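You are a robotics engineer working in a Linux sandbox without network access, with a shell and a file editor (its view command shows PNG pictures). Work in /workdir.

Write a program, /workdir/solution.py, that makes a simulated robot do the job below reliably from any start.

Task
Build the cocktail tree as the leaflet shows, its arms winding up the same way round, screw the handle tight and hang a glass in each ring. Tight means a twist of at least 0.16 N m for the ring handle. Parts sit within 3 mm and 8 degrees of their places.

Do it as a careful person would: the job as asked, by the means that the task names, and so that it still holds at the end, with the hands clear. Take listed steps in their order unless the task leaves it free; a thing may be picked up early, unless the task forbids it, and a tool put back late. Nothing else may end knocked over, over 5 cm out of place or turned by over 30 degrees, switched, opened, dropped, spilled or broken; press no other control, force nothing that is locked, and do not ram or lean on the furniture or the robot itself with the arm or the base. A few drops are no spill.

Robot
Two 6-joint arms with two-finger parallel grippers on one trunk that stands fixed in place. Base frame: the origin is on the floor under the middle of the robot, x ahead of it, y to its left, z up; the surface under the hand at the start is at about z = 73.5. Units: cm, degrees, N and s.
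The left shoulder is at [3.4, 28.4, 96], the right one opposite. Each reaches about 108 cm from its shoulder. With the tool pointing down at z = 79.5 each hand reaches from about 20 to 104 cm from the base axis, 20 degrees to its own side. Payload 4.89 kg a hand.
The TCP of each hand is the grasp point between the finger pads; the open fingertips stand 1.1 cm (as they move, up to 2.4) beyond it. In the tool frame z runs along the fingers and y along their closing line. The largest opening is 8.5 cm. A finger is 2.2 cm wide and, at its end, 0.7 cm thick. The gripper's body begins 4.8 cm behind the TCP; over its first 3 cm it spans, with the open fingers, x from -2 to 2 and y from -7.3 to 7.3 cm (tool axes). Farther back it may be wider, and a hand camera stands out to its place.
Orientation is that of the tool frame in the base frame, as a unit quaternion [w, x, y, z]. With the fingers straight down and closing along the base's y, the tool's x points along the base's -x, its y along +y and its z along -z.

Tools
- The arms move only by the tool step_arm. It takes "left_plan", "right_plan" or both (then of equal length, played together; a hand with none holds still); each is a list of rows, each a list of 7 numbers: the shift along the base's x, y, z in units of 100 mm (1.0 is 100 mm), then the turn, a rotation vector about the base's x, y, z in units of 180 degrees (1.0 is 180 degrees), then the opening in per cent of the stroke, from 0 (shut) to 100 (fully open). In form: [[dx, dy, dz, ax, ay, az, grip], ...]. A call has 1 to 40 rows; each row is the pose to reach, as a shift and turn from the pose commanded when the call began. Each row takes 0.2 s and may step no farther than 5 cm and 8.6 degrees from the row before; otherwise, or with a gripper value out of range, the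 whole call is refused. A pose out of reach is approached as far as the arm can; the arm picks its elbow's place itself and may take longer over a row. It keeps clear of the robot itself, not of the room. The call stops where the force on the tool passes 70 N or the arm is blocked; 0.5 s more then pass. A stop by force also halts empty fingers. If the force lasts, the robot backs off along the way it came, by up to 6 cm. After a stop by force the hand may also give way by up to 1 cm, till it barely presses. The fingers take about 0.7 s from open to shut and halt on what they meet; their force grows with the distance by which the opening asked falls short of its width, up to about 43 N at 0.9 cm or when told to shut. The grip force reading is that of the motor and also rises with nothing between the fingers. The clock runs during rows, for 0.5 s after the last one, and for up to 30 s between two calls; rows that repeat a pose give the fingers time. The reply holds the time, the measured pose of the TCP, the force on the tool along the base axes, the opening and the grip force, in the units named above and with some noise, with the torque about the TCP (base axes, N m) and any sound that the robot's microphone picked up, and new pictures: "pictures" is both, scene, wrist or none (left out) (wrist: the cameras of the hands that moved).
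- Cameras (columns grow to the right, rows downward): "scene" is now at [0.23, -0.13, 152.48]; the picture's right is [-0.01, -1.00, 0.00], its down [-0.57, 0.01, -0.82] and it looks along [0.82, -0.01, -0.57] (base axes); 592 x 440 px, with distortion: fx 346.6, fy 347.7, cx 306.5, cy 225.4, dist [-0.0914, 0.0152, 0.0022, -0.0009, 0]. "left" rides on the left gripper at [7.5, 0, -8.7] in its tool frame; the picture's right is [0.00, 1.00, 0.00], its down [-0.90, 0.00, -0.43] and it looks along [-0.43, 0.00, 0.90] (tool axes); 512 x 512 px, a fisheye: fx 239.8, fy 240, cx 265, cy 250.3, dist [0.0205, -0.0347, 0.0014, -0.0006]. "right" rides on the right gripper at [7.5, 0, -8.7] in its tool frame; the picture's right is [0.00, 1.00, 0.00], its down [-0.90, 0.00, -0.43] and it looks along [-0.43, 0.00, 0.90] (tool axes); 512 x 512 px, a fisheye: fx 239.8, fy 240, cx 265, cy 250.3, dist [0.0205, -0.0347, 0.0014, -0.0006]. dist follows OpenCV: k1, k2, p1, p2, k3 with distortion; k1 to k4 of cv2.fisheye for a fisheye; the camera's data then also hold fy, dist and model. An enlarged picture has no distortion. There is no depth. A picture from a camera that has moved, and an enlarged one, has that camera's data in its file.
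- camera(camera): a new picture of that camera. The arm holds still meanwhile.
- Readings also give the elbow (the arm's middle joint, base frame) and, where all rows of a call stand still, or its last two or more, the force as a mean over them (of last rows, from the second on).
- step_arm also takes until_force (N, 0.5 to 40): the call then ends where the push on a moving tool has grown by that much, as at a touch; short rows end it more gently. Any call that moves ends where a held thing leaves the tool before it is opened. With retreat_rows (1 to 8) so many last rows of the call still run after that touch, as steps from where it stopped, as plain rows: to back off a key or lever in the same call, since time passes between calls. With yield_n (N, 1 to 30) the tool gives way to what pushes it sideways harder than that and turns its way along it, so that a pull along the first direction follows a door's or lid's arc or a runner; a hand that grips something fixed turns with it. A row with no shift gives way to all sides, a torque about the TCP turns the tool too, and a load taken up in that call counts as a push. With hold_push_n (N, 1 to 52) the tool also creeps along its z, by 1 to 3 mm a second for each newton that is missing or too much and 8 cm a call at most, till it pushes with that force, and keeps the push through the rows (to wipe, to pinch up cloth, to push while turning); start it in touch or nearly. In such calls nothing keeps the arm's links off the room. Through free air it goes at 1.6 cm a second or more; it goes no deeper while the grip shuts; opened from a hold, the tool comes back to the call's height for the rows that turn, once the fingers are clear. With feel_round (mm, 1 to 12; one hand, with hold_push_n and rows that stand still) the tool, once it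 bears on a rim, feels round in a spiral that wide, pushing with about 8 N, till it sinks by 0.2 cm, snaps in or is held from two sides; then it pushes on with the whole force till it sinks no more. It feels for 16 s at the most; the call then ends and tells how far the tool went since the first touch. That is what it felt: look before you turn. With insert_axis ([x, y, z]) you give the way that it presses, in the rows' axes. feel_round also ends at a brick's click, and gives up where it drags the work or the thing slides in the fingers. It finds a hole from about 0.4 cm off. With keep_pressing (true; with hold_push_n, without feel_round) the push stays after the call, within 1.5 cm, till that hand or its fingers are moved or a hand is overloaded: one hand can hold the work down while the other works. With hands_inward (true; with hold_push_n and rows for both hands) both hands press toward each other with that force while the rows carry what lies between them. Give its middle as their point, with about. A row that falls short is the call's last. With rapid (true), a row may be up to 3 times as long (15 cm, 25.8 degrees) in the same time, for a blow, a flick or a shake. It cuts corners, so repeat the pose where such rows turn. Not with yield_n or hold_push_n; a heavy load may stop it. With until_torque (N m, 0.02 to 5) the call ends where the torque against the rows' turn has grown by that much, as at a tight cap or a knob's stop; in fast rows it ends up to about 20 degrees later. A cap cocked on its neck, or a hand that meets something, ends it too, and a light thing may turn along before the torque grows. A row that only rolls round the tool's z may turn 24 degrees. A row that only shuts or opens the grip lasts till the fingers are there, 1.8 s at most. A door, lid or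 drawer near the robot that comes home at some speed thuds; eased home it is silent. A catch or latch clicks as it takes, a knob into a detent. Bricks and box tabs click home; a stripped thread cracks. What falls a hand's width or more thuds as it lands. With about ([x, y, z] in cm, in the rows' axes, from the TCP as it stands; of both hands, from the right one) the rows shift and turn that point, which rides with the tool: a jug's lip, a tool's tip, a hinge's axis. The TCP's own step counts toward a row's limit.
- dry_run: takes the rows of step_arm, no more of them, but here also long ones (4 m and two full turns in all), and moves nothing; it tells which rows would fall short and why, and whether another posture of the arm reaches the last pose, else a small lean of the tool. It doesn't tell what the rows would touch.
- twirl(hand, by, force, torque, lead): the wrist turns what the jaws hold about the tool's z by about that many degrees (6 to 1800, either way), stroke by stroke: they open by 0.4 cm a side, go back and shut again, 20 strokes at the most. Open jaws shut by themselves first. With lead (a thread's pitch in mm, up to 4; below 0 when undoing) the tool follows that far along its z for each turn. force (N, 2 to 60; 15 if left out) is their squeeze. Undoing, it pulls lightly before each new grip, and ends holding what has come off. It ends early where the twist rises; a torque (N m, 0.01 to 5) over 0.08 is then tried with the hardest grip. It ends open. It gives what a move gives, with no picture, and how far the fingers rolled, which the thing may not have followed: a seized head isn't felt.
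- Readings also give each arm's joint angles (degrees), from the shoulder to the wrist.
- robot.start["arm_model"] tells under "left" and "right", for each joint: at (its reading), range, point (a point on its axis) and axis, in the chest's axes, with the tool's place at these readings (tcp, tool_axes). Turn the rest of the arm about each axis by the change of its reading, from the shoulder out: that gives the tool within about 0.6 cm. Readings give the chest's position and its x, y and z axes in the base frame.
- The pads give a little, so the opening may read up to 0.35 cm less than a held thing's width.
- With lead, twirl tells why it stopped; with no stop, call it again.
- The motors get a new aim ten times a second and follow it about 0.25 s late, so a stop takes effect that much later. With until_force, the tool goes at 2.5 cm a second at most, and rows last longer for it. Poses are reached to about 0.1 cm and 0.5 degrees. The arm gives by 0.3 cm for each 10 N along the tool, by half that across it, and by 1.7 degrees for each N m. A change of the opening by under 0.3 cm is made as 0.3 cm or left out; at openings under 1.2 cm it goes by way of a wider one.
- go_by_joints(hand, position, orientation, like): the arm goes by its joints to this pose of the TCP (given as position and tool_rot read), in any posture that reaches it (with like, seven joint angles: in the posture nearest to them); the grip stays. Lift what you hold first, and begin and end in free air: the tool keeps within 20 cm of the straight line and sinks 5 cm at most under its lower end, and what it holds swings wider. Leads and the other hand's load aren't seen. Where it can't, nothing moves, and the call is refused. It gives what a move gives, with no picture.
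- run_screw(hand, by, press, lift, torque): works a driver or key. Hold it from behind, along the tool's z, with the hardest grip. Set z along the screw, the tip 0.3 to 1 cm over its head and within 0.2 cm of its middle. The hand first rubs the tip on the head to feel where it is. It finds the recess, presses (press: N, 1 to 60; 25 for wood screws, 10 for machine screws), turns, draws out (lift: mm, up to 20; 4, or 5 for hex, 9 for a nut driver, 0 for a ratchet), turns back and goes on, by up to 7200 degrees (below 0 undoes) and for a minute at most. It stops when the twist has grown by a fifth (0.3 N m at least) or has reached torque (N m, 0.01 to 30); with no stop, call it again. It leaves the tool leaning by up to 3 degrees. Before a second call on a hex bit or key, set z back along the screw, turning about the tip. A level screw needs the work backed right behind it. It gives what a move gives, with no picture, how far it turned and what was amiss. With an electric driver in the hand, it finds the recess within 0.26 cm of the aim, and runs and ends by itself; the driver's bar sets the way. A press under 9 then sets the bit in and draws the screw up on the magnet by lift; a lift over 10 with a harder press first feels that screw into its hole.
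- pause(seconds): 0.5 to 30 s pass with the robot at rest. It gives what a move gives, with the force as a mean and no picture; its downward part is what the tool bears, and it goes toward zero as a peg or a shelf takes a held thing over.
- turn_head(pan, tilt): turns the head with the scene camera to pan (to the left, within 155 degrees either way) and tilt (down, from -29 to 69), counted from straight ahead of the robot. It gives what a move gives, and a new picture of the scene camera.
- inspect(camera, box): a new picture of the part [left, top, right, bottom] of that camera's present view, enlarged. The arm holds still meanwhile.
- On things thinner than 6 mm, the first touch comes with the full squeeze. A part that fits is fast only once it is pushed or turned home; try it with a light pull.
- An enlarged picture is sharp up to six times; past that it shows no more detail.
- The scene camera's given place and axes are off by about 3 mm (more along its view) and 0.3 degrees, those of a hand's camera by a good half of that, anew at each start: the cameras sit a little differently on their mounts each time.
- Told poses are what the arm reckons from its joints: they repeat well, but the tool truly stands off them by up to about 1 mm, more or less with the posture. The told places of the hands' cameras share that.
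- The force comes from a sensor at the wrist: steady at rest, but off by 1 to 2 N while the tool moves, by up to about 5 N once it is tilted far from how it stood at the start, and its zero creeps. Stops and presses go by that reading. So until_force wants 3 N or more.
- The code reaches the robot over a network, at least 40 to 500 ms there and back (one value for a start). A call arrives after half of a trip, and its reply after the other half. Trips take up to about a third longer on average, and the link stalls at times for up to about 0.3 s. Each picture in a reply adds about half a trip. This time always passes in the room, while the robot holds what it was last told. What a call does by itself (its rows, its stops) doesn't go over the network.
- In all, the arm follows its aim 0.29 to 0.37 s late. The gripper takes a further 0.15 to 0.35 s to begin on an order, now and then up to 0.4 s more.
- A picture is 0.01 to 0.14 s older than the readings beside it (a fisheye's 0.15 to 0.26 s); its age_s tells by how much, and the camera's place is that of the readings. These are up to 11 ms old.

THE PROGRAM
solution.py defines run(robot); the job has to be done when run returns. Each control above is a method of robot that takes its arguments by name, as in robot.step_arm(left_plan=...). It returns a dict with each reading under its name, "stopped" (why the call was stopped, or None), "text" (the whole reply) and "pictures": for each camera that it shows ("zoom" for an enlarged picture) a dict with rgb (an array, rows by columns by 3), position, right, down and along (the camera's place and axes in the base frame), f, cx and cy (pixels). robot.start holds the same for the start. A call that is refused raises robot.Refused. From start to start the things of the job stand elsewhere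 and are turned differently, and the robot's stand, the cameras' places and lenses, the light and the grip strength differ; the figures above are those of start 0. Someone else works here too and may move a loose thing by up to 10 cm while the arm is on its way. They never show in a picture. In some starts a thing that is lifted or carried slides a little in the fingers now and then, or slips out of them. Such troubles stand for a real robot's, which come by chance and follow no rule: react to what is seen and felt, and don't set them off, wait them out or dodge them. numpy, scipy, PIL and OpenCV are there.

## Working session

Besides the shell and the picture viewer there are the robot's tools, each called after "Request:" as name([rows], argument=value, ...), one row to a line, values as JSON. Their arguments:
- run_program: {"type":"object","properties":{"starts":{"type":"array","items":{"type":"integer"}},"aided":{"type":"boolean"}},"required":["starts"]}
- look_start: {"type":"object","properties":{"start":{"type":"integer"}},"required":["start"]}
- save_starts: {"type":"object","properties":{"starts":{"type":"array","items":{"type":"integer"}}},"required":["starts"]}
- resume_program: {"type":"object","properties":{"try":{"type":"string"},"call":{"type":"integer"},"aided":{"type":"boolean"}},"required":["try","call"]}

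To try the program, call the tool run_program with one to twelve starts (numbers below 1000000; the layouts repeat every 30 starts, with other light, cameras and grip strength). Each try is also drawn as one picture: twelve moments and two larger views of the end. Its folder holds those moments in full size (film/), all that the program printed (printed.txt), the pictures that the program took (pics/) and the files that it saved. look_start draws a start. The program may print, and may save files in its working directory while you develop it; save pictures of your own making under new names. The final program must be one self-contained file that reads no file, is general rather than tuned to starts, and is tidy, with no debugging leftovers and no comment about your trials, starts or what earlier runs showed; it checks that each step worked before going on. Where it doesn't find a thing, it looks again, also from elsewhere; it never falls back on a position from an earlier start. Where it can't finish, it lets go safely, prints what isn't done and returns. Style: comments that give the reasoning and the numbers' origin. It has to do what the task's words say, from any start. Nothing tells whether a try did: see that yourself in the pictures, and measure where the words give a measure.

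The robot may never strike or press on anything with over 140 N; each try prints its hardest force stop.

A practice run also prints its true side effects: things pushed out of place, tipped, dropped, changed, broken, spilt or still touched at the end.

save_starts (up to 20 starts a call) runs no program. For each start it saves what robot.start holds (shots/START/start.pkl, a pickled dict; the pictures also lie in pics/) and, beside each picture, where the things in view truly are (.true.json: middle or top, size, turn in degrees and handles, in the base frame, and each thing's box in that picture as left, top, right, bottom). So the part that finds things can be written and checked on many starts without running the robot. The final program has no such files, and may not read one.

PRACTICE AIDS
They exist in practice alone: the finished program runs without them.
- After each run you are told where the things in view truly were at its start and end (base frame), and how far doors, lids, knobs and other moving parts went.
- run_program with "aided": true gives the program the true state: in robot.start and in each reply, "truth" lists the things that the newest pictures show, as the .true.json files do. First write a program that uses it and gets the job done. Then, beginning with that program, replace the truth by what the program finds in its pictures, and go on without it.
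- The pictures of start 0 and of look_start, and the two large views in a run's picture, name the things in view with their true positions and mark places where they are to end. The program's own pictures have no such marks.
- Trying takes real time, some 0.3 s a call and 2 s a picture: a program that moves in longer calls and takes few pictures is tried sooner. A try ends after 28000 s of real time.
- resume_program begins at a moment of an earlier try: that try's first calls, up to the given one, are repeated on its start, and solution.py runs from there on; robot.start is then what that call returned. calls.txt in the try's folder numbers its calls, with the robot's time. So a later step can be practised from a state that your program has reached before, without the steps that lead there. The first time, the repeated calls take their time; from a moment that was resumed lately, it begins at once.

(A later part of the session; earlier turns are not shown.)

```bash
cd /workdir && ls -la && cat src/1_shapes.py
```

```text
total 68
drwxr-xr-x  8 agent agent 4096 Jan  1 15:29 .
drwxr-xr-x 22 root  root  4096 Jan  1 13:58 ..
-rw-r--r--  1 agent agent  995 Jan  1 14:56 kin.py
-rw-r--r--  1 agent agent 3324 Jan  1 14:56 lib_dev.py
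-rw-r--r--  1 agent agent 4655 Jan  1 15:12 measure.py
-rw-r--r--  1 agent agent 3346 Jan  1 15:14 measure2.py
-rw-r--r--  1 agent agent 1437 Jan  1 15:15 measure3.py
-rw-r--r--  1 agent agent  564 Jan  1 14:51 mont.py
drwxr-xr-x  2 agent agent 4096 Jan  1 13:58 pics
drwxr-xr-x 18 agent agent 4096 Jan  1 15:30 runs
drwxr-xr-x 32 agent agent 4096 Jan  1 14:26 shots
-rw-r--r--  1 agent agent 3560 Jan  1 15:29 solution.py
drwxr-xr-x  2 agent agent 4096 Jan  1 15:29 src
drwxr-xr-x  3 agent agent 4096 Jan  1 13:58 start0
drwxr-xr-x  2 agent agent 4096 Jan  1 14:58 tmp
"""Build the cocktail tree, screw its handle tight and hang the five glasses.

The leaflet's order, from the marble base up its five-sided post: the long sleeve, an arm
pointing at the builder, four times a short spacer and an arm a fifth of a turn further
counter-clockwise (seen from above), the top collar, the ring handle, a glass in each ring.

Things are found by fitting the outlines of their known shapes to the pictures: roughly with
the head camera, then closely with the camera of the hand that takes them.
Units: cm, degrees and N, in the robot's base frame.
"""
import itertools

import cv2
import numpy as np
from scipy.ndimage import map_coordinates
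from scipy.spatial import cKDTree
from scipy.spatial.transform import Rotation

UP = np.array([0.0, 0.0, 1.0])


class Setback(Exception):
    """A step went wrong in a way that a fresh look and another attempt may mend."""


def unit(v):
    return v / np.maximum(np.linalg.norm(v, axis=-1, keepdims=True), 1e-9)


def heading(angle):
    """Level unit vector(s) at this angle from the base's x."""
    a = np.radians(angle)
    return np.stack([np.cos(a), np.sin(a), np.zeros_like(a)], -1)


def bearing(v):
    return np.degrees(np.arctan2(v[1], v[0]))


def wrap(angle, period=360.0):
    return (angle + period / 2) % period - period / 2


def spin(angle):
    """Matrix of a turn about the vertical."""
    return Rotation.from_rotvec(UP * np.radians(angle)).as_matrix()


def level_distance(a, b):
    return np.linalg.norm((np.asarray(a) - b)[..., :2], axis=-1)


# ---------------------------------------------------------------------------------------------
# Shapes. A solid tells its edges as seen from an eye (points with tangents, `gap` apart), which
# points lie inside it (to hide edges), and points on its skin (to keep the hands clear of it).

SKIN_DEPTH = 0.025    # points this close under a surface count as outside: no edge hides itself


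def line(a, b, gap):
    count = max(2, int(np.linalg.norm(b - a) / gap))
    share = (np.arange(count)[:, None] + 0.5) / count
    return a + (b - a) * share, np.tile(unit(b - a), (count, 1))


def pentagon(radius, z):
    """Corners (the first one twice) of a pentagon with a flat side towards +x."""
    return radius * heading(36.0 + 72 * np.arange(6)) + UP * z


def loop(radius, z, five_sided, gap):
    if five_sided:
        return [line(a, b, gap) for a, b in itertools.pairwise(pentagon(radius, z))]
    angles = np.linspace(0, 360, max(8, int(2 * np.pi * radius / gap)), endpoint=False)
    return [(radius * heading(angles) + UP * z, heading(angles + 90))]


class Column:
    """Upright round or five-sided solid. Profile and bore list (radius, z) from the bottom up."""

    def __init__(self, profile, bore=(), five_sided=False, five_sided_bore=False, x=0.0):
        self.profile, self.bore = np.array(profile, float), np.array(bore, float)
        self.five_sided, self.five_sided_bore = five_sided, five_sided_bore
        self.centre = np.array([x, 0.0, 0.0])

    def edges(self, eye, gap):
        eye = eye - self.centre
        found = [e for r, z in self.profile for e in loop(r, z, self.five_sided, gap)]
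        found += [e for r, z in self.bore for e in loop(r, z, self.five_sided_bore, gap)]
        for (r0, z0), (r1, z1) in itertools.pairwise(self.profile):
            if self.five_sided:
                sides = 36.0 + 72 * np.arange(5)
            else:
                # A cone's outline runs where the sight lines touch its section at eye level.
                cosine = (r0 + (r1 - r0) * (eye[2] - z0) / (z1 - z0)) / (np.hypot(*eye[:2]) + 1e-6)
                half = np.degrees(np.arccos(np.clip(cosine, -1, 1)))
                sides = bearing(eye) + np.array([half, -half]) if abs(cosine) < 0.97 else []
            found += [line(r0 * heading(a) + UP * z0, r1 * heading(a) + UP * z1, gap) for a in sides]
        return [(points + self.centre, tangents) for points, tangents in found]

    def contains(self, points):
        points = points - self.centre
        z = points[..., 2]

        def radius(five_sided):
            if five_sided:
                return (points @ heading(72.0 * np.arange(5)).T).max(-1) / np.cos(np.radians(36))
            return np.hypot(points[..., 0], points[..., 1])

        outer = np.interp(z, self.profile[:, 1], self.profile[:, 0], left=0, right=0)
        inside = radius(self.five_sided) < outer - SKIN_DEPTH
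        if len(self.bore):
            inner = np.interp(z, self.bore[:, 1], self.bore[:, 0])
            inside &= radius(self.five_sided_bore) > inner + SKIN_DEPTH
        return inside

    def skin(self):
        low, high = self.profile[[0, -1], 1]
        levels = np.linspace(low, high, 2 + int(high - low))
        radii = np.interp(levels, self.profile[:, 1], self.profile[:, 0])
        return np.vstack([loop(r, z, False, 1.1)[0][0] for r, z in zip(radii, levels)]) + self.centre


class Bar:
    """Level bar along x, resting on z = 0."""

    def __init__(self, start, end, half_width, height):
        self.low, self.high = np.array([start, -half_width, 0]), np.array([end, half_width, height])

    def edges(self, eye, gap):
        return [line(np.array([self.low[0], y, z]), np.array([self.high[0], y, z]), gap)
                for y in (self.low[1], self.high[1]) for z in (0, self.high[2])]

    def contains(self, points):
        return ((points > self.low + SKIN_DEPTH) & (points < self.high - SKIN_DEPTH)).all(-1)

    def skin(self):
        return np.vstack([points for points, _ in self.edges(None, 1.0)])


class Hoop:
    """Ring of round wire, standing in the x-z plane."""

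    def __init__(self, radius, wire, z):
        self.radius, self.wire, self.centre = radius, wire, UP * z

    def core(self, gap):
        points, tangents = loop(self.radius, 0, False, gap)[0]
        return points[:, [0, 2, 1]] + self.centre, tangents[:, [0, 2, 1]]

    def edges(self, eye, gap):
        points, tangents = self.core(gap)
        across = unit(np.cross(tangents, points - eye)) * self.wire
        return [(points + across, tangents), (points - across, tangents)]

    def contains(self, points):
        x, y, z = np.moveaxis(points - self.centre, -1, 0)
        return np.hypot(np.hypot(x, z) - self.radius, y) < self.wire - 2 * SKIN_DEPTH

    def skin(self):
        points, _ = self.core(1.0)
        return self.centre + (points - self.centre) * (1 + self.wire / self.radius)


class Kind:
    """A kind of part; its origin is the middle of its underside.

    period: the turn after which it looks the same (0: round). width: across the grip.
    bite: how far below its top the fingertips reach.
    """

    def __init__(self, name, solids, colour=None, period=0, width=0.0, bite=0.0):
        self.name, self.solids, self.colour, self.period = name, solids, colour, period
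        self.width, self.bite = width, bite
        self.skin = np.vstack([solid.skin() for solid in solids])
        low, high = self.skin.min(0), self.skin.max(0)
        self.height, self.middle = high[2], (low + high) / 2
        self.size = np.linalg.norm(self.skin - self.middle, axis=1).max()


# The kit's measures, read from enlarged pictures of the hand cameras.
BASE_HEIGHT = 2.2
POST_TOP = 23.7       # above the mat; the base and the whole stack add up to the same height
STUD_TOP = 25.9
POST_RADIUS = 0.855   # to its corners; the arms' holes are 0.03 wider, the spacers' 0.05
ARM_LENGTH = 8.5      # from the hub's axis to the middle of the ring
RING_HEIGHT = 0.5
GLASS_DROP = 7.05     # a glass's cone meets the ring's bore this far above its foot

STUD = Column([(0.385, POST_TOP), (0.385, STUD_TOP - 0.1), (0.29, STUD_TOP)])
ARM_RING = Column([(2.55, 0), (2.55, RING_HEIGHT)], [(2.1, 0), (2.1, RING_HEIGHT)], x=ARM_LENGTH)

BASE = Kind('base', [Column([(7, 0), (7, 1.8), (6.6, BASE_HEIGHT)]),
                     Column([(0.8, BASE_HEIGHT), (0.8, POST_TOP - 0.4)]), STUD],
            'white', width=1.55, bite=5.2)
POST_END = Kind('post', [Column([(POST_RADIUS, POST_TOP - 3), (POST_RADIUS, POST_TOP - 0.5),
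                                 (0.48, POST_TOP)], five_sided=True), STUD], period=72)
SLEEVE = Kind('long sleeve', [Column([(1.6, 0), (1.6, 7.5)], [(0.9, 7.38), (1.02, 7.5)])],
              'dark', width=3.2, bite=2.4)
SPACER = Kind('short spacer', [Column([(1.6, 0), (1.6, 1)], [(0.9, 0.12), (1.02, 1)])],
              'dark', width=3.2, bite=0.86)
# The fingertips stay 0.2 above the spoke, so the hub can be taken from any side.
ARM = Kind('ring arm', [Column([(1.6, 0), (1.6, 2)], [(0.885, 0), (0.885, 2)], five_sided_bore=True),
                        Bar(1.6, 6.0, 0.36, RING_HEIGHT), ARM_RING],
           'brass', period=360, width=3.2, bite=1.3)
COLLAR = Kind('top collar', [Column([(1.8, 0), (1.8, 0.8)], [(0.44, 0.08), (0.47, 0.8)])],
              'white', width=3.6, bite=0.66)
HANDLE = Kind('ring handle', [Column([(1.3, 0), (1.3, 1.5), (0.9, 2.2)]), Hoop(2.09, 0.39, 4.0)],
              'brass', period=180, width=0.8, bite=3.2)
GLASS = Kind('glass', [Column([(0.4, 3.5), (2.7, 8.3), (2.7, 10)], [(0, 3.8), (2.5, 8.3), (2.5, 10)]),
                       Column([(0.37, 0.6), (0.37, 3.5)]), Column([(1.9, 0.05), (0.37, 0.6)])],
             width=5.4, bite=2.4)
RING = Kind('ring', [ARM_RING, Bar(3.0, 6.0, 0.36, RING_HEIGHT)], period=360)

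STACK = [SLEEVE, ARM] + [SPACER, ARM] * 4 + [COLLAR]
KIT = STACK + [HANDLE] + [GLASS] * 5


class Thing:
    """A part of some kind, at a place and turned by a rotation matrix."""

    def __init__(self, kind, place, rot=np.eye(3), score=0.0):
        self.kind, self.place, self.rot, self.score = kind, np.array(place, float), rot, score

    @property
    def yaw(self):
        return bearing(self.rot[:, 0])

    @property
    def tilt(self):
        return np.degrees(np.arccos(min(1.0, self.rot[2, 2])))

    @property
    def middle(self):
        return self.world(self.kind.middle)

    @property
    def skin(self):
        return self.world(self.kind.skin)

    def world(self, points):
        return points @ self.rot.T + self.place

    def local(self, points):
        return (points - self.place) @ self.rot

    def carried(self, place, rot):
        """This thing, given in some frame, when that frame stands at place and rot."""
        return Thing(self.kind, rot @ self.place + place, rot @ self.rot, self.score)

    def seen_from(self, place, rot):
        """This thing in the frame that stands at place and rot."""
        return self.carried(-place @ rot, rot.T)

    def hides(self, points, eye):
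        """Which points the eye cannot see for this thing."""
        sight = unit(eye - points)
        along = ((self.middle - points) * sight).sum(1)
        miss = np.linalg.norm(points + sight * along[:, None] - self.middle, axis=1)
        near = (miss < self.kind.size + 0.5) & (along > -self.kind.size)
        hidden = np.zeros(len(points), bool)
        if near.any():
            # Fine steps next to the point, where its own body is, then even ones across the thing.
            across = along[near, None] + np.arange(-self.kind.size, self.kind.size, 0.25)
            close = np.tile([0.08, 0.16, 0.28], (near.sum(), 1))
            steps = np.hstack([close, np.maximum(across, 0.08)])
            probes = self.local(points[near, None] + sight[near, None] * steps[..., None])
            hidden[near] = np.any([solid.contains(probes).any(1) for solid in self.kind.solids], 0)
        return hidden

    def outline(self, eye, gap, others=()):
        """Points and tangents of the edges that the eye sees, with others in the way."""
        edges = [e for solid in self.kind.solids for e in solid.edges(self.local(eye), gap)]
        points = self.world(np.vstack([e[0] for e in edges]))
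        tangents = np.vstack([e[1] for e in edges]) @ self.rot.T
        # An edge that runs along the sight line has no direction in the picture.
        seen = np.linalg.norm(np.cross(tangents, unit(points - eye)), axis=1) > 0.25
        for body in (self, *others):
            seen[seen] = ~body.hides(points[seen], eye)
        return points[seen], tangents[seen]
```

```bash
cd /workdir && cat src/2_vision.py && cat lib_dev.py && cat kin.py && cat mont.py
```

```text
# ---------------------------------------------------------------------------------------------
# Vision

DIRECTIONS = 12       # edge directions told apart when searching


class Picture:
    """An enlarged (so undistorted) picture and its edges. `others` are known to be in view."""

    def __init__(self, shot, mount_error=np.zeros(3), others=()):
        self.rgb, self.others = shot['rgb'], list(others)
        self.eye = np.asarray(shot['position']) + mount_error
        self.axes = np.array([shot['right'], shot['down'], shot['along']])
        self.focal, self.centre = shot['f'], np.array([shot['cx'], shot['cy']])
        self.limit = np.array(self.rgb.shape[1::-1]) - 1
        self.smooth = cv2.GaussianBlur(self.rgb.astype(np.float32), (0, 0), 1.0)
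        # Logarithms make edges independent of exposure and colour cast; the 40 calms dark grain.
        tone = np.log(self.smooth + 40)
        gx, gy = (cv2.Sobel(tone, cv2.CV_32F, *order) / 8 for order in ((1, 0), (0, 1)))
        self.tensor = (gx * gx - gy * gy).sum(2), 2 * (gx * gy).sum(2)
        # The calmest quarter of the picture shows the grain; an edge has to stand out from it.
        self.faint = max(0.010, 3.0 * np.percentile(np.hypot(*self.tensor), 25) ** 0.5)
        self.maps = {}

    def project(self, points):
        local = (points - self.eye) @ self.axes.T
        return local[..., :2] / np.maximum(local[..., 2:], 0.1) * self.focal + self.centre

    def scale(self, point):
        """Pixels per cm at a point."""
        return self.focal / ((point - self.eye) @ self.axes[2])

    def shows(self, pixels, border=0):
        return ((pixels >= border) & (pixels <= self.limit - border)).all(-1)

    def normals(self, points, tangents):
        along = unit(self.project(points + 0.01 * tangents) - self.project(points))
        return np.stack([-along[:, 1], along[:, 0]], 1)

    def strength(self, angle, pixels=None):
        """Contrast across an edge whose normal has this angle, less the contrast along it."""
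        a, b = self.tensor if pixels is None else (
            map_coordinates(t, [pixels[..., 1], pixels[..., 0]], order=1) for t in self.tensor)
        return np.sqrt(np.maximum(a * np.cos(2 * angle) + b * np.sin(2 * angle), 0))

    def edge_maps(self, slack):
        """For each direction, how sure (0 to 1) an edge is within `slack` pixels."""
        if slack not in self.maps:
            disc = cv2.getStructuringElement(cv2.MORPH_ELLIPSE, (2 * slack + 1,) * 2)
            maps = []
            for k in range(DIRECTIONS):
                strength = self.strength(np.pi * k / DIRECTIONS).astype(np.float32)
                sure = strength ** 2 / (strength ** 2 + (1.5 * self.faint) ** 2)
                # Where edges crowd (print, wood grain), one more of them proves little.
                sure = np.maximum(sure - 0.6 * cv2.blur(sure, (8 * slack + 13,) * 2), 0)
                maps.append(cv2.GaussianBlur(cv2.dilate(sure, disc), (0, 0), 0.5 * slack))
            self.maps[slack] = np.array(maps)
        return self.maps[slack]

    def colour_mask(self, colour):
        """Pixels of a part's colour, judged against the grey mat."""
        if colour not in self.maps:
            tone = np.log(self.smooth + 5)
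            cast = np.abs(tone - tone[..., 1:2]).max(2)
            grey = (cast < 0.25) & (self.smooth[..., 1] > 60) & (self.smooth[..., 1] < 215)
            red, green, blue = np.moveaxis(tone - np.median(tone[grey] if grey.any() else tone), 2, 0)
            if grey.any():
                red, green, blue = np.moveaxis(tone - np.median(tone[grey], 0), 2, 0)
            self.maps.update(dark=green < -0.35,
                             white=(green > 0.15) & (blue - green > -0.2),
                             brass=(blue - green < -0.3) & (red - green < 0.6 * (green - blue)))
        return self.maps[colour]

    def sample(self, image, points, *layer):
        """The image's values where the points show; 0 outside the picture."""
        pixels = self.project(points)
        column, row = np.moveaxis(np.clip(np.rint(pixels), 0, self.limit).astype(int), -1, 0)
        return image[(*layer, row, column)] * self.shows(pixels)


def match(picture, thing, shifts, slack, count=120):
    """How well the thing's outline lies on edges (0 to 1) at each shift, within slack (cm)."""
    gap = np.clip(thing.kind.size / 12, 0.15, 0.6)
    points, tangents = thing.outline(picture.eye, gap, picture.others)
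    if len(points) < 12:
        return np.zeros(len(shifts))
    some = np.linspace(0, len(points) - 1, min(count, len(points))).astype(int)
    points, normals = points[some], picture.normals(points[some], tangents[some])
    direction = np.rint(np.arctan2(normals[:, 1], normals[:, 0]) / np.pi * DIRECTIONS).astype(int)
    maps = picture.edge_maps(max(1, round(slack * picture.scale(thing.middle))))
    return np.concatenate([picture.sample(maps, points + batch[:, None], direction % DIRECTIONS).mean(1)
                           for batch in np.array_split(shifts, 1 + len(shifts) // 4000)])


def grid(half_x, half_y, step):
    """Level shifts that fill a rectangle about the origin."""
    x, y = (step * np.arange(-int(half / step), int(half / step) + 1) for half in (half_x, half_y))
    return np.stack(np.meshgrid(x, y, [0.0]), -1).reshape(-1, 3)


def search(picture, thing, reach, step, turns=(0,), rises=(0,)):
    """The best match for a thing within `reach` of where it is thought to be."""
    shifts = np.vstack([grid(reach, reach, step) + UP * rise for rise in rises])
    best = Thing(thing.kind, thing.place, thing.rot, -1.0)
    for turn in turns:
        turned = Thing(thing.kind, thing.place, spin(turn) @ thing.rot)
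        scores = match(picture, turned, shifts, 0.5 * step)
        if scores.max() > best.score:
            best = Thing(thing.kind, thing.place + shifts[scores.argmax()], turned.rot, scores.max())
    return best


def edge_offsets(picture, points, normals, reach):
    """Pixels from each point to the best edge along its normal, and whether there is one."""
    steps = np.arange(-np.ceil(reach) - 1, np.ceil(reach) + 1.1, 0.5)
    probes = picture.project(points)[:, None] + steps[:, None] * normals[:, None]
    strength = picture.strength(np.arctan2(normals[:, 1:], normals[:, :1]), probes)
    before, here, after = strength[:, :-2], strength[:, 1:-1], strength[:, 2:]
    # Any clear ridge counts nearly as much as the strongest, so the nearest tends to win.
    merit = ((here >= before) & (here > after) & (here > picture.faint)) * (
        here / (here + 3 * picture.faint) * np.exp(-0.5 * (steps[1:-1] / reach) ** 2))
    index = np.arange(len(points)), merit.argmax(1)
    bend = np.minimum(before[index] - 2 * here[index] + after[index], -1e-9)
    between = np.clip(0.5 * (before[index] - after[index]) / bend, -0.5, 0.5)
    return steps[1:-1][index[1]] + 0.5 * between, merit[index] > 0


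def refine(pictures, thing, slack, rise=0.0, tilt=0.0):
    """Pull the outline onto the edges, starting within `slack` of them.

    rise (cm) and tilt (degrees) tell how far the thing may differ in height and from its present
    axis. The result's score is the share of the outline that lies on an edge.
    """
    start, kind = thing, thing.kind
    # Expected spread of shift and turn; the edges' own is taken as 0.1 cm, as their errors go together.
    spread = np.maximum([1, 1, rise, *np.radians([tilt, tilt, 10 if kind.period else 0])], 1e-5)
    for reach in slack * np.array([1, 1, 0.7, 0.5, 0.35, 0.25, 0.15, 0.15]):
        rows, offsets, weights, close = [], [], [], []
        for picture in pictures:
            scale = picture.scale(thing.middle)
            points, tangents = thing.outline(picture.eye, max(0.06, 6 / scale), picture.others)
            shown = picture.shows(picture.project(points), 4)
            points, normals = points[shown], picture.normals(points[shown], tangents[shown])
            pixels = max(reach * scale, 2.5)
            offset, found = edge_offsets(picture, points, normals, pixels)
            moved = picture.project(points[:, None] + 0.01 * np.eye(3)) - picture.project(points)[:, None]
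            slope = (moved * normals[:, None]).sum(2) / (0.01 * scale)
            rows.append(np.hstack([slope, np.cross(points - thing.middle, slope)]))
            offsets.append(offset / scale)
            weights.append(found / (1 + (2 * offset / pixels) ** 2) ** 2)
            close.append(found & (np.abs(offset) < max(1.5, 0.02 * scale)))
        rows, offsets, weights, close = map(np.concatenate, (rows, offsets, weights, close))
        if len(rows) < 20:
            return Thing(kind, start.place, start.rot, 0.0)
        gone = np.r_[thing.middle - start.middle, Rotation.from_matrix(thing.rot @ start.rot.T).as_rotvec()]
        weighted = rows.T * weights / 0.1 ** 2
        step = np.linalg.solve(weighted @ rows + np.diag(spread ** -2), weighted @ offsets - gone / spread ** 2)
        rot = Rotation.from_rotvec(step[3:]).as_matrix() @ thing.rot
        thing = Thing(kind, thing.middle + step[:3] - rot @ kind.middle, rot, close.mean())
    return thing


def locate(picture, thing, reach, turn=0.0, rise=0.0, tilt=0.0):
    """Search a close picture for the thing, within reach (cm) and turn (degrees), then refine."""
    step = max(0.05, reach / 12)
    turn_step = np.degrees(1.5 * step / thing.kind.size)
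    turns = np.linspace(-turn, turn, 1 + 2 * int(np.ceil(turn / turn_step))) if thing.kind.period else (0,)
    found = search(picture, thing, reach, step, turns)
    if step > 0.1:
        found = search(picture, found, step, step / 3, np.array([-0.4, 0, 0.4]) * turn_step * (len(turns) > 1))
    return refine([picture], found, 0.1, rise, tilt)


def candidates(picture, kind, middle, half_x, half_y, most):
    """The likeliest things of a kind that stand in a level rectangle, best first."""
    probe = Thing(kind, middle)
    shifts = grid(half_x, half_y, 0.2 if kind.colour else 0.25)
    body = middle + kind.solids[0].skin() * [0.85, 0.85, 1]
    body = body[np.linspace(0, len(body) - 1, 14).astype(int)]
    if kind.colour:
        # Colour rules out nearly all places before the outline is tried in every turn.
        share = picture.sample(picture.colour_mask(kind.colour), body + shifts[:, None]).mean(1)
        shifts = shifts[share > 0.55]
    found = []
    if kind.period:
        probe = Thing(Kind('hub', kind.solids[:1]), middle)
    scores = match(picture, probe, shifts, 0.12, 60) if len(shifts) else []
    while len(found) < most and len(shifts):
        place = middle + shifts[np.argmax(scores)]
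        rest = level_distance(middle + shifts, place) > 0.8 * kind.width + 1
        shifts, scores = shifts[rest], scores[rest]
        if any(other.hides(place[None] + kind.middle[2] * UP, picture.eye)[0] for other in picture.others):
            continue
        thing = search(picture, Thing(kind, place), 0.4, 0.2, np.arange(0, kind.period or 1, 6.0))
        thing = search(picture, thing, 0.3, 0.15, np.arange(-4, 5, 2) if kind.period else (0,))
        thing = refine([picture], thing, 0.2)
        thing.score = match(picture, thing, np.zeros((1, 3)), 0.08, 200)[0]
        if kind.colour:
            inner = thing.world(thing.kind.solids[0].skin() * [0.85, 0.85, 1])
            thing.score *= min(1.0, picture.sample(picture.colour_mask(kind.colour), inner).mean() / 0.7)
        found.append(thing)
    return sorted(found, key=lambda thing: -thing.score)


import numpy as np, cv2, pickle
from scipy.spatial.transform import Rotation as Rot
def q2R(q): return Rot.from_quat([q[1],q[2],q[3],q[0]]).as_matrix()
def project(p, X):
    X=np.atleast_2d(X)-np.asarray(p['position'])
    c=np.stack([X@np.asarray(p['right']),X@np.asarray(p['down']),X@np.asarray(p['along'])],1)
    m=p.get('model'); d=p.get('dist'); fy=p.get('fy',p['f'])
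    if m=='fisheye':
        r=np.hypot(c[:,0],c[:,1]); th=np.arctan2(r,c[:,2]); t2=th*th
        td=th*(1+d[0]*t2+d[1]*t2**2+d[2]*t2**3+d[3]*t2**4); s=td/np.maximum(r,1e-9)
        x,y=c[:,0]*s,c[:,1]*s
    else:
        x,y=c[:,0]/c[:,2],c[:,1]/c[:,2]
        if d is not None and m is not None:
            r2=x*x+y*y; k=1+d[0]*r2+d[1]*r2**2+d[4]*r2**3
            x,y=x*k+2*d[2]*x*y+d[3]*(r2+2*x*x), y*k+d[2]*(r2+2*y*y)+2*d[3]*x*y
    return np.stack([p['f']*x+p['cx'],fy*y+p['cy']],1)
def ray(p,u):
    u=np.atleast_2d(u).astype(float)
    x=(u[:,0]-p['cx'])/p['f'];y=(u[:,1]-p['cy'])/p.get('fy',p['f'])
    d=x[:,None]*np.asarray(p['right'])+y[:,None]*np.asarray(p['down'])+np.asarray(p['along'])
    return d/np.linalg.norm(d,axis=1,keepdims=True)
def onz(p,u,z):
    d=ray(p,u);o=np.asarray(p['position']);return o+d*((z-o[2])/d[:,2])[:,None]
def load(f):
    import json
    from PIL import Image
    p=json.load(open(f+'.json'));p['rgb']=np.array(Image.open(f+'.png').convert('RGB'));return p
def att(az,tilt):
    a,t=np.radians([az,tilt])
    z=np.array([np.sin(t)*np.cos(a),np.sin(t)*np.sin(a),-np.cos(t)]);y=np.array([-np.sin(a),np.cos(a),0])
    return np.stack([np.cross(y,z),y,z],1)
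CAMP=np.array([7.5,0,-8.7]);CAMA=np.array([-0.4312,0,0.9022])
class Dev:
    def __init__(s,robot):
        s.robot=robot;s.r=robot.start;s.grip={'left':100,'right':100};s.cam={k:dict(v) for k,v in robot.start['pictures'].items()}
    def pose(s,h): return np.array(s.r[h+'_position']),q2R(s.r[h+'_tool_rot'])
    def go(s,h,p=None,R=None,grip=None,step=3.5,**kw):
        p0,R0=s.pose(h);p=p0 if p is None else np.array(p,float);R=R0 if R is None else R
        if grip is not None: s.grip[h]=grip
        rv=Rot.from_matrix(R@R0.T).as_rotvec();d=p-p0
        n=int(min(40,max(1,np.ceil(np.linalg.norm(d)/step),np.ceil(np.degrees(np.linalg.norm(rv))/8))))
        rows=[[*(d*(i+1)/n/10),*(rv*(i+1)/n/np.pi),s.grip[h]] for i in range(n)]
        s.r=s.robot.step_arm(**{h+'_plan':rows},**kw)
        q,Q=s.pose(h)
        print(h,'->',np.round(p,2),'err',np.round(q-p,2),np.round(np.degrees(Rot.from_matrix(Q@R.T).as_rotvec()),2),'F',s.r[h+'_wrist_force'],'w',s.r[h+'_width'],s.r['stopped'] or '',flush=True)
        return s.r
    def camera(s,h):
        if h=='scene': return s.cam['scene']
        p,R=s.pose(h);c=dict(s.cam[h])
        c.update(position=p+R@CAMP,along=R@CAMA,right=R[:,1],down=np.cross(R@CAMA,R[:,1]));return c
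    def zoom(s,h,X,rad):
        c=s.camera(h);u=project(c,X)[0];half=c['f']*rad/np.linalg.norm(np.array(X)-c['position'])
        k=0.75 if h=='scene' else 1
        try: z=s.robot.inspect(camera=h,box=[int(u[0]-half),int(u[1]-half*k),int(u[0]+half),int(u[1]+half*k)])
        except s.robot.Refused as e: print('refused',e);return
        return z['pictures']['zoom']
    def view(s,h,X,az,tilt,dist,rad=None):
        R=att(az,tilt);s.go(h,np.array(X)-R@CAMA*dist-R@CAMP,R)
        if rad: return s.zoom(h,X,rad)
import numpy as np,pickle
from scipy.spatial.transform import Rotation as Rot
from lib_dev import att
M=pickle.load(open('shots/0/start.pkl','rb'))['arm_model']
J=[0,1,3,4,5,6]
def fk(h,q):
    m=M[h];R=np.eye(3);t=np.zeros(3);P=[];A=[]
    for j in J:
        a=R@np.array(m['axis'][j]);a/=np.linalg.norm(a);p=R@np.array(m['point'][j])+t;P.append(p);A.append(a)
        r=Rot.from_rotvec(a*np.radians(q[J.index(j)]-m['at'][j])).as_matrix();R=r@R;t=r@(t-p)+p
    o=np.array([0,0,96.])
    return R@np.array(m['tcp'])+t+o,R@np.array(m['tool_axes']).T,np.array(P)+o,np.array(A)
def ik(h,p,R,q=None):
    q=np.array([M[h]['at'][j] for j in J]) if q is None else np.array(q,float)
    for i in range(200):
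        x,Q,P,A=fk(h,q);e=np.r_[p-x,20*Rot.from_matrix(R@Q.T).as_rotvec()]
        if np.linalg.norm(e)<0.01: return q,True
        Jm=np.r_[np.cross(A,x-P).T,20*A.T];d=np.degrees(np.linalg.solve(Jm.T@Jm+np.eye(6)*1,Jm.T@e));q=q+d*min(1,10/np.abs(d).max());q[2]=max(q[2],2)
    return q,False
import sys
from PIL import Image
def mont(files,out,cols=2,scale=1.0):
    ims=[Image.open(f).convert('RGB') if isinstance(f,str) else Image.fromarray(f) for f in files]
    ims=[im.resize((int(im.width*scale),int(im.height*scale)),Image.LANCZOS) for im in ims]
    w=max(i.width for i in ims);h=max(i.height for i in ims)
    M=Image.new('RGB',(w*cols,h*((len(ims)+cols-1)//cols)))
    for i,im in enumerate(ims): M.paste(im,((i%cols)*w,(i//cols)*h))
    M.save(out)
if __name__=='__main__':
    mont(sys.argv[4:],sys.argv[1],int(sys.argv[2]),float(sys.argv[3]))
```

```bash
cd /workdir && ls runs runs/009_start5 runs/009_start5/pics && cat solution.py | tail -20 && python3 --version && nproc && python3 mont.py tmp/m.png 3 1.0 runs/009_start5/pics/*zoom.png runs/009_start9/pics/*zoom.png runs/009_start23/pics/*zoom.png
```

```text
runs:
002_start1
004_start0
005_start1
005_start2
005_start3
005_start4
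005_start5
005_start6
005_start7
005_start8
006_start0
007_start0
008_start3
009_start23
009_start5
009_start9

runs/009_start5:
calls.txt
film
film.png
pics
printed.txt
solution.py

runs/009_start5/pics:
000_left.json
000_left.png
000_right.json
000_right.png
000_scene.json
000_scene.png
004_scene.json
004_scene.png
005_zoom.json
005_zoom.png
006_zoom.json
006_zoom.png
007_zoom.json
007_zoom.png
        return s.r
    def camera(s,h):
        if h=='scene': return s.cam['scene']
        p,R=s.pose(h);c=dict(s.cam[h])
        c.update(position=p+R@CAMP,along=R@CAMA,right=R[:,1],down=np.cross(R@CAMA,R[:,1]));return c
    def zoom(s,h,X,rad):
        c=s.camera(h);u=project(c,X)[0];half=c['f']*rad/np.linalg.norm(np.array(X)-c['position'])
        k=0.75 if h=='scene' else 1
        try: z=s.robot.inspect(camera=h,box=[int(u[0]-half),int(u[1]-half*k),int(u[0]+half),int(u[1]+half*k)])
        except s.robot.Refused as e: print('refused',e);return
        return z['pictures']['zoom']
    def view(s,h,X,az,tilt,dist,rad=None):
        R=att(az,tilt);s.go(h,np.array(X)-R@CAMA*dist-R@CAMP,R)
        if rad: return s.zoom(h,X,rad)
def run(robot):
    D=Dev(robot)
    D.go('right',[48,-56,104],att(0,0))
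    D.go('left',[48,56,104],att(0,0))
    D.cam['scene']=robot.turn_head(pan=5,tilt=42)['pictures']['scene']
    for y in (-28,8,44): D.zoom('scene',[78,y,77],23)
Python 3.13.15
2
```

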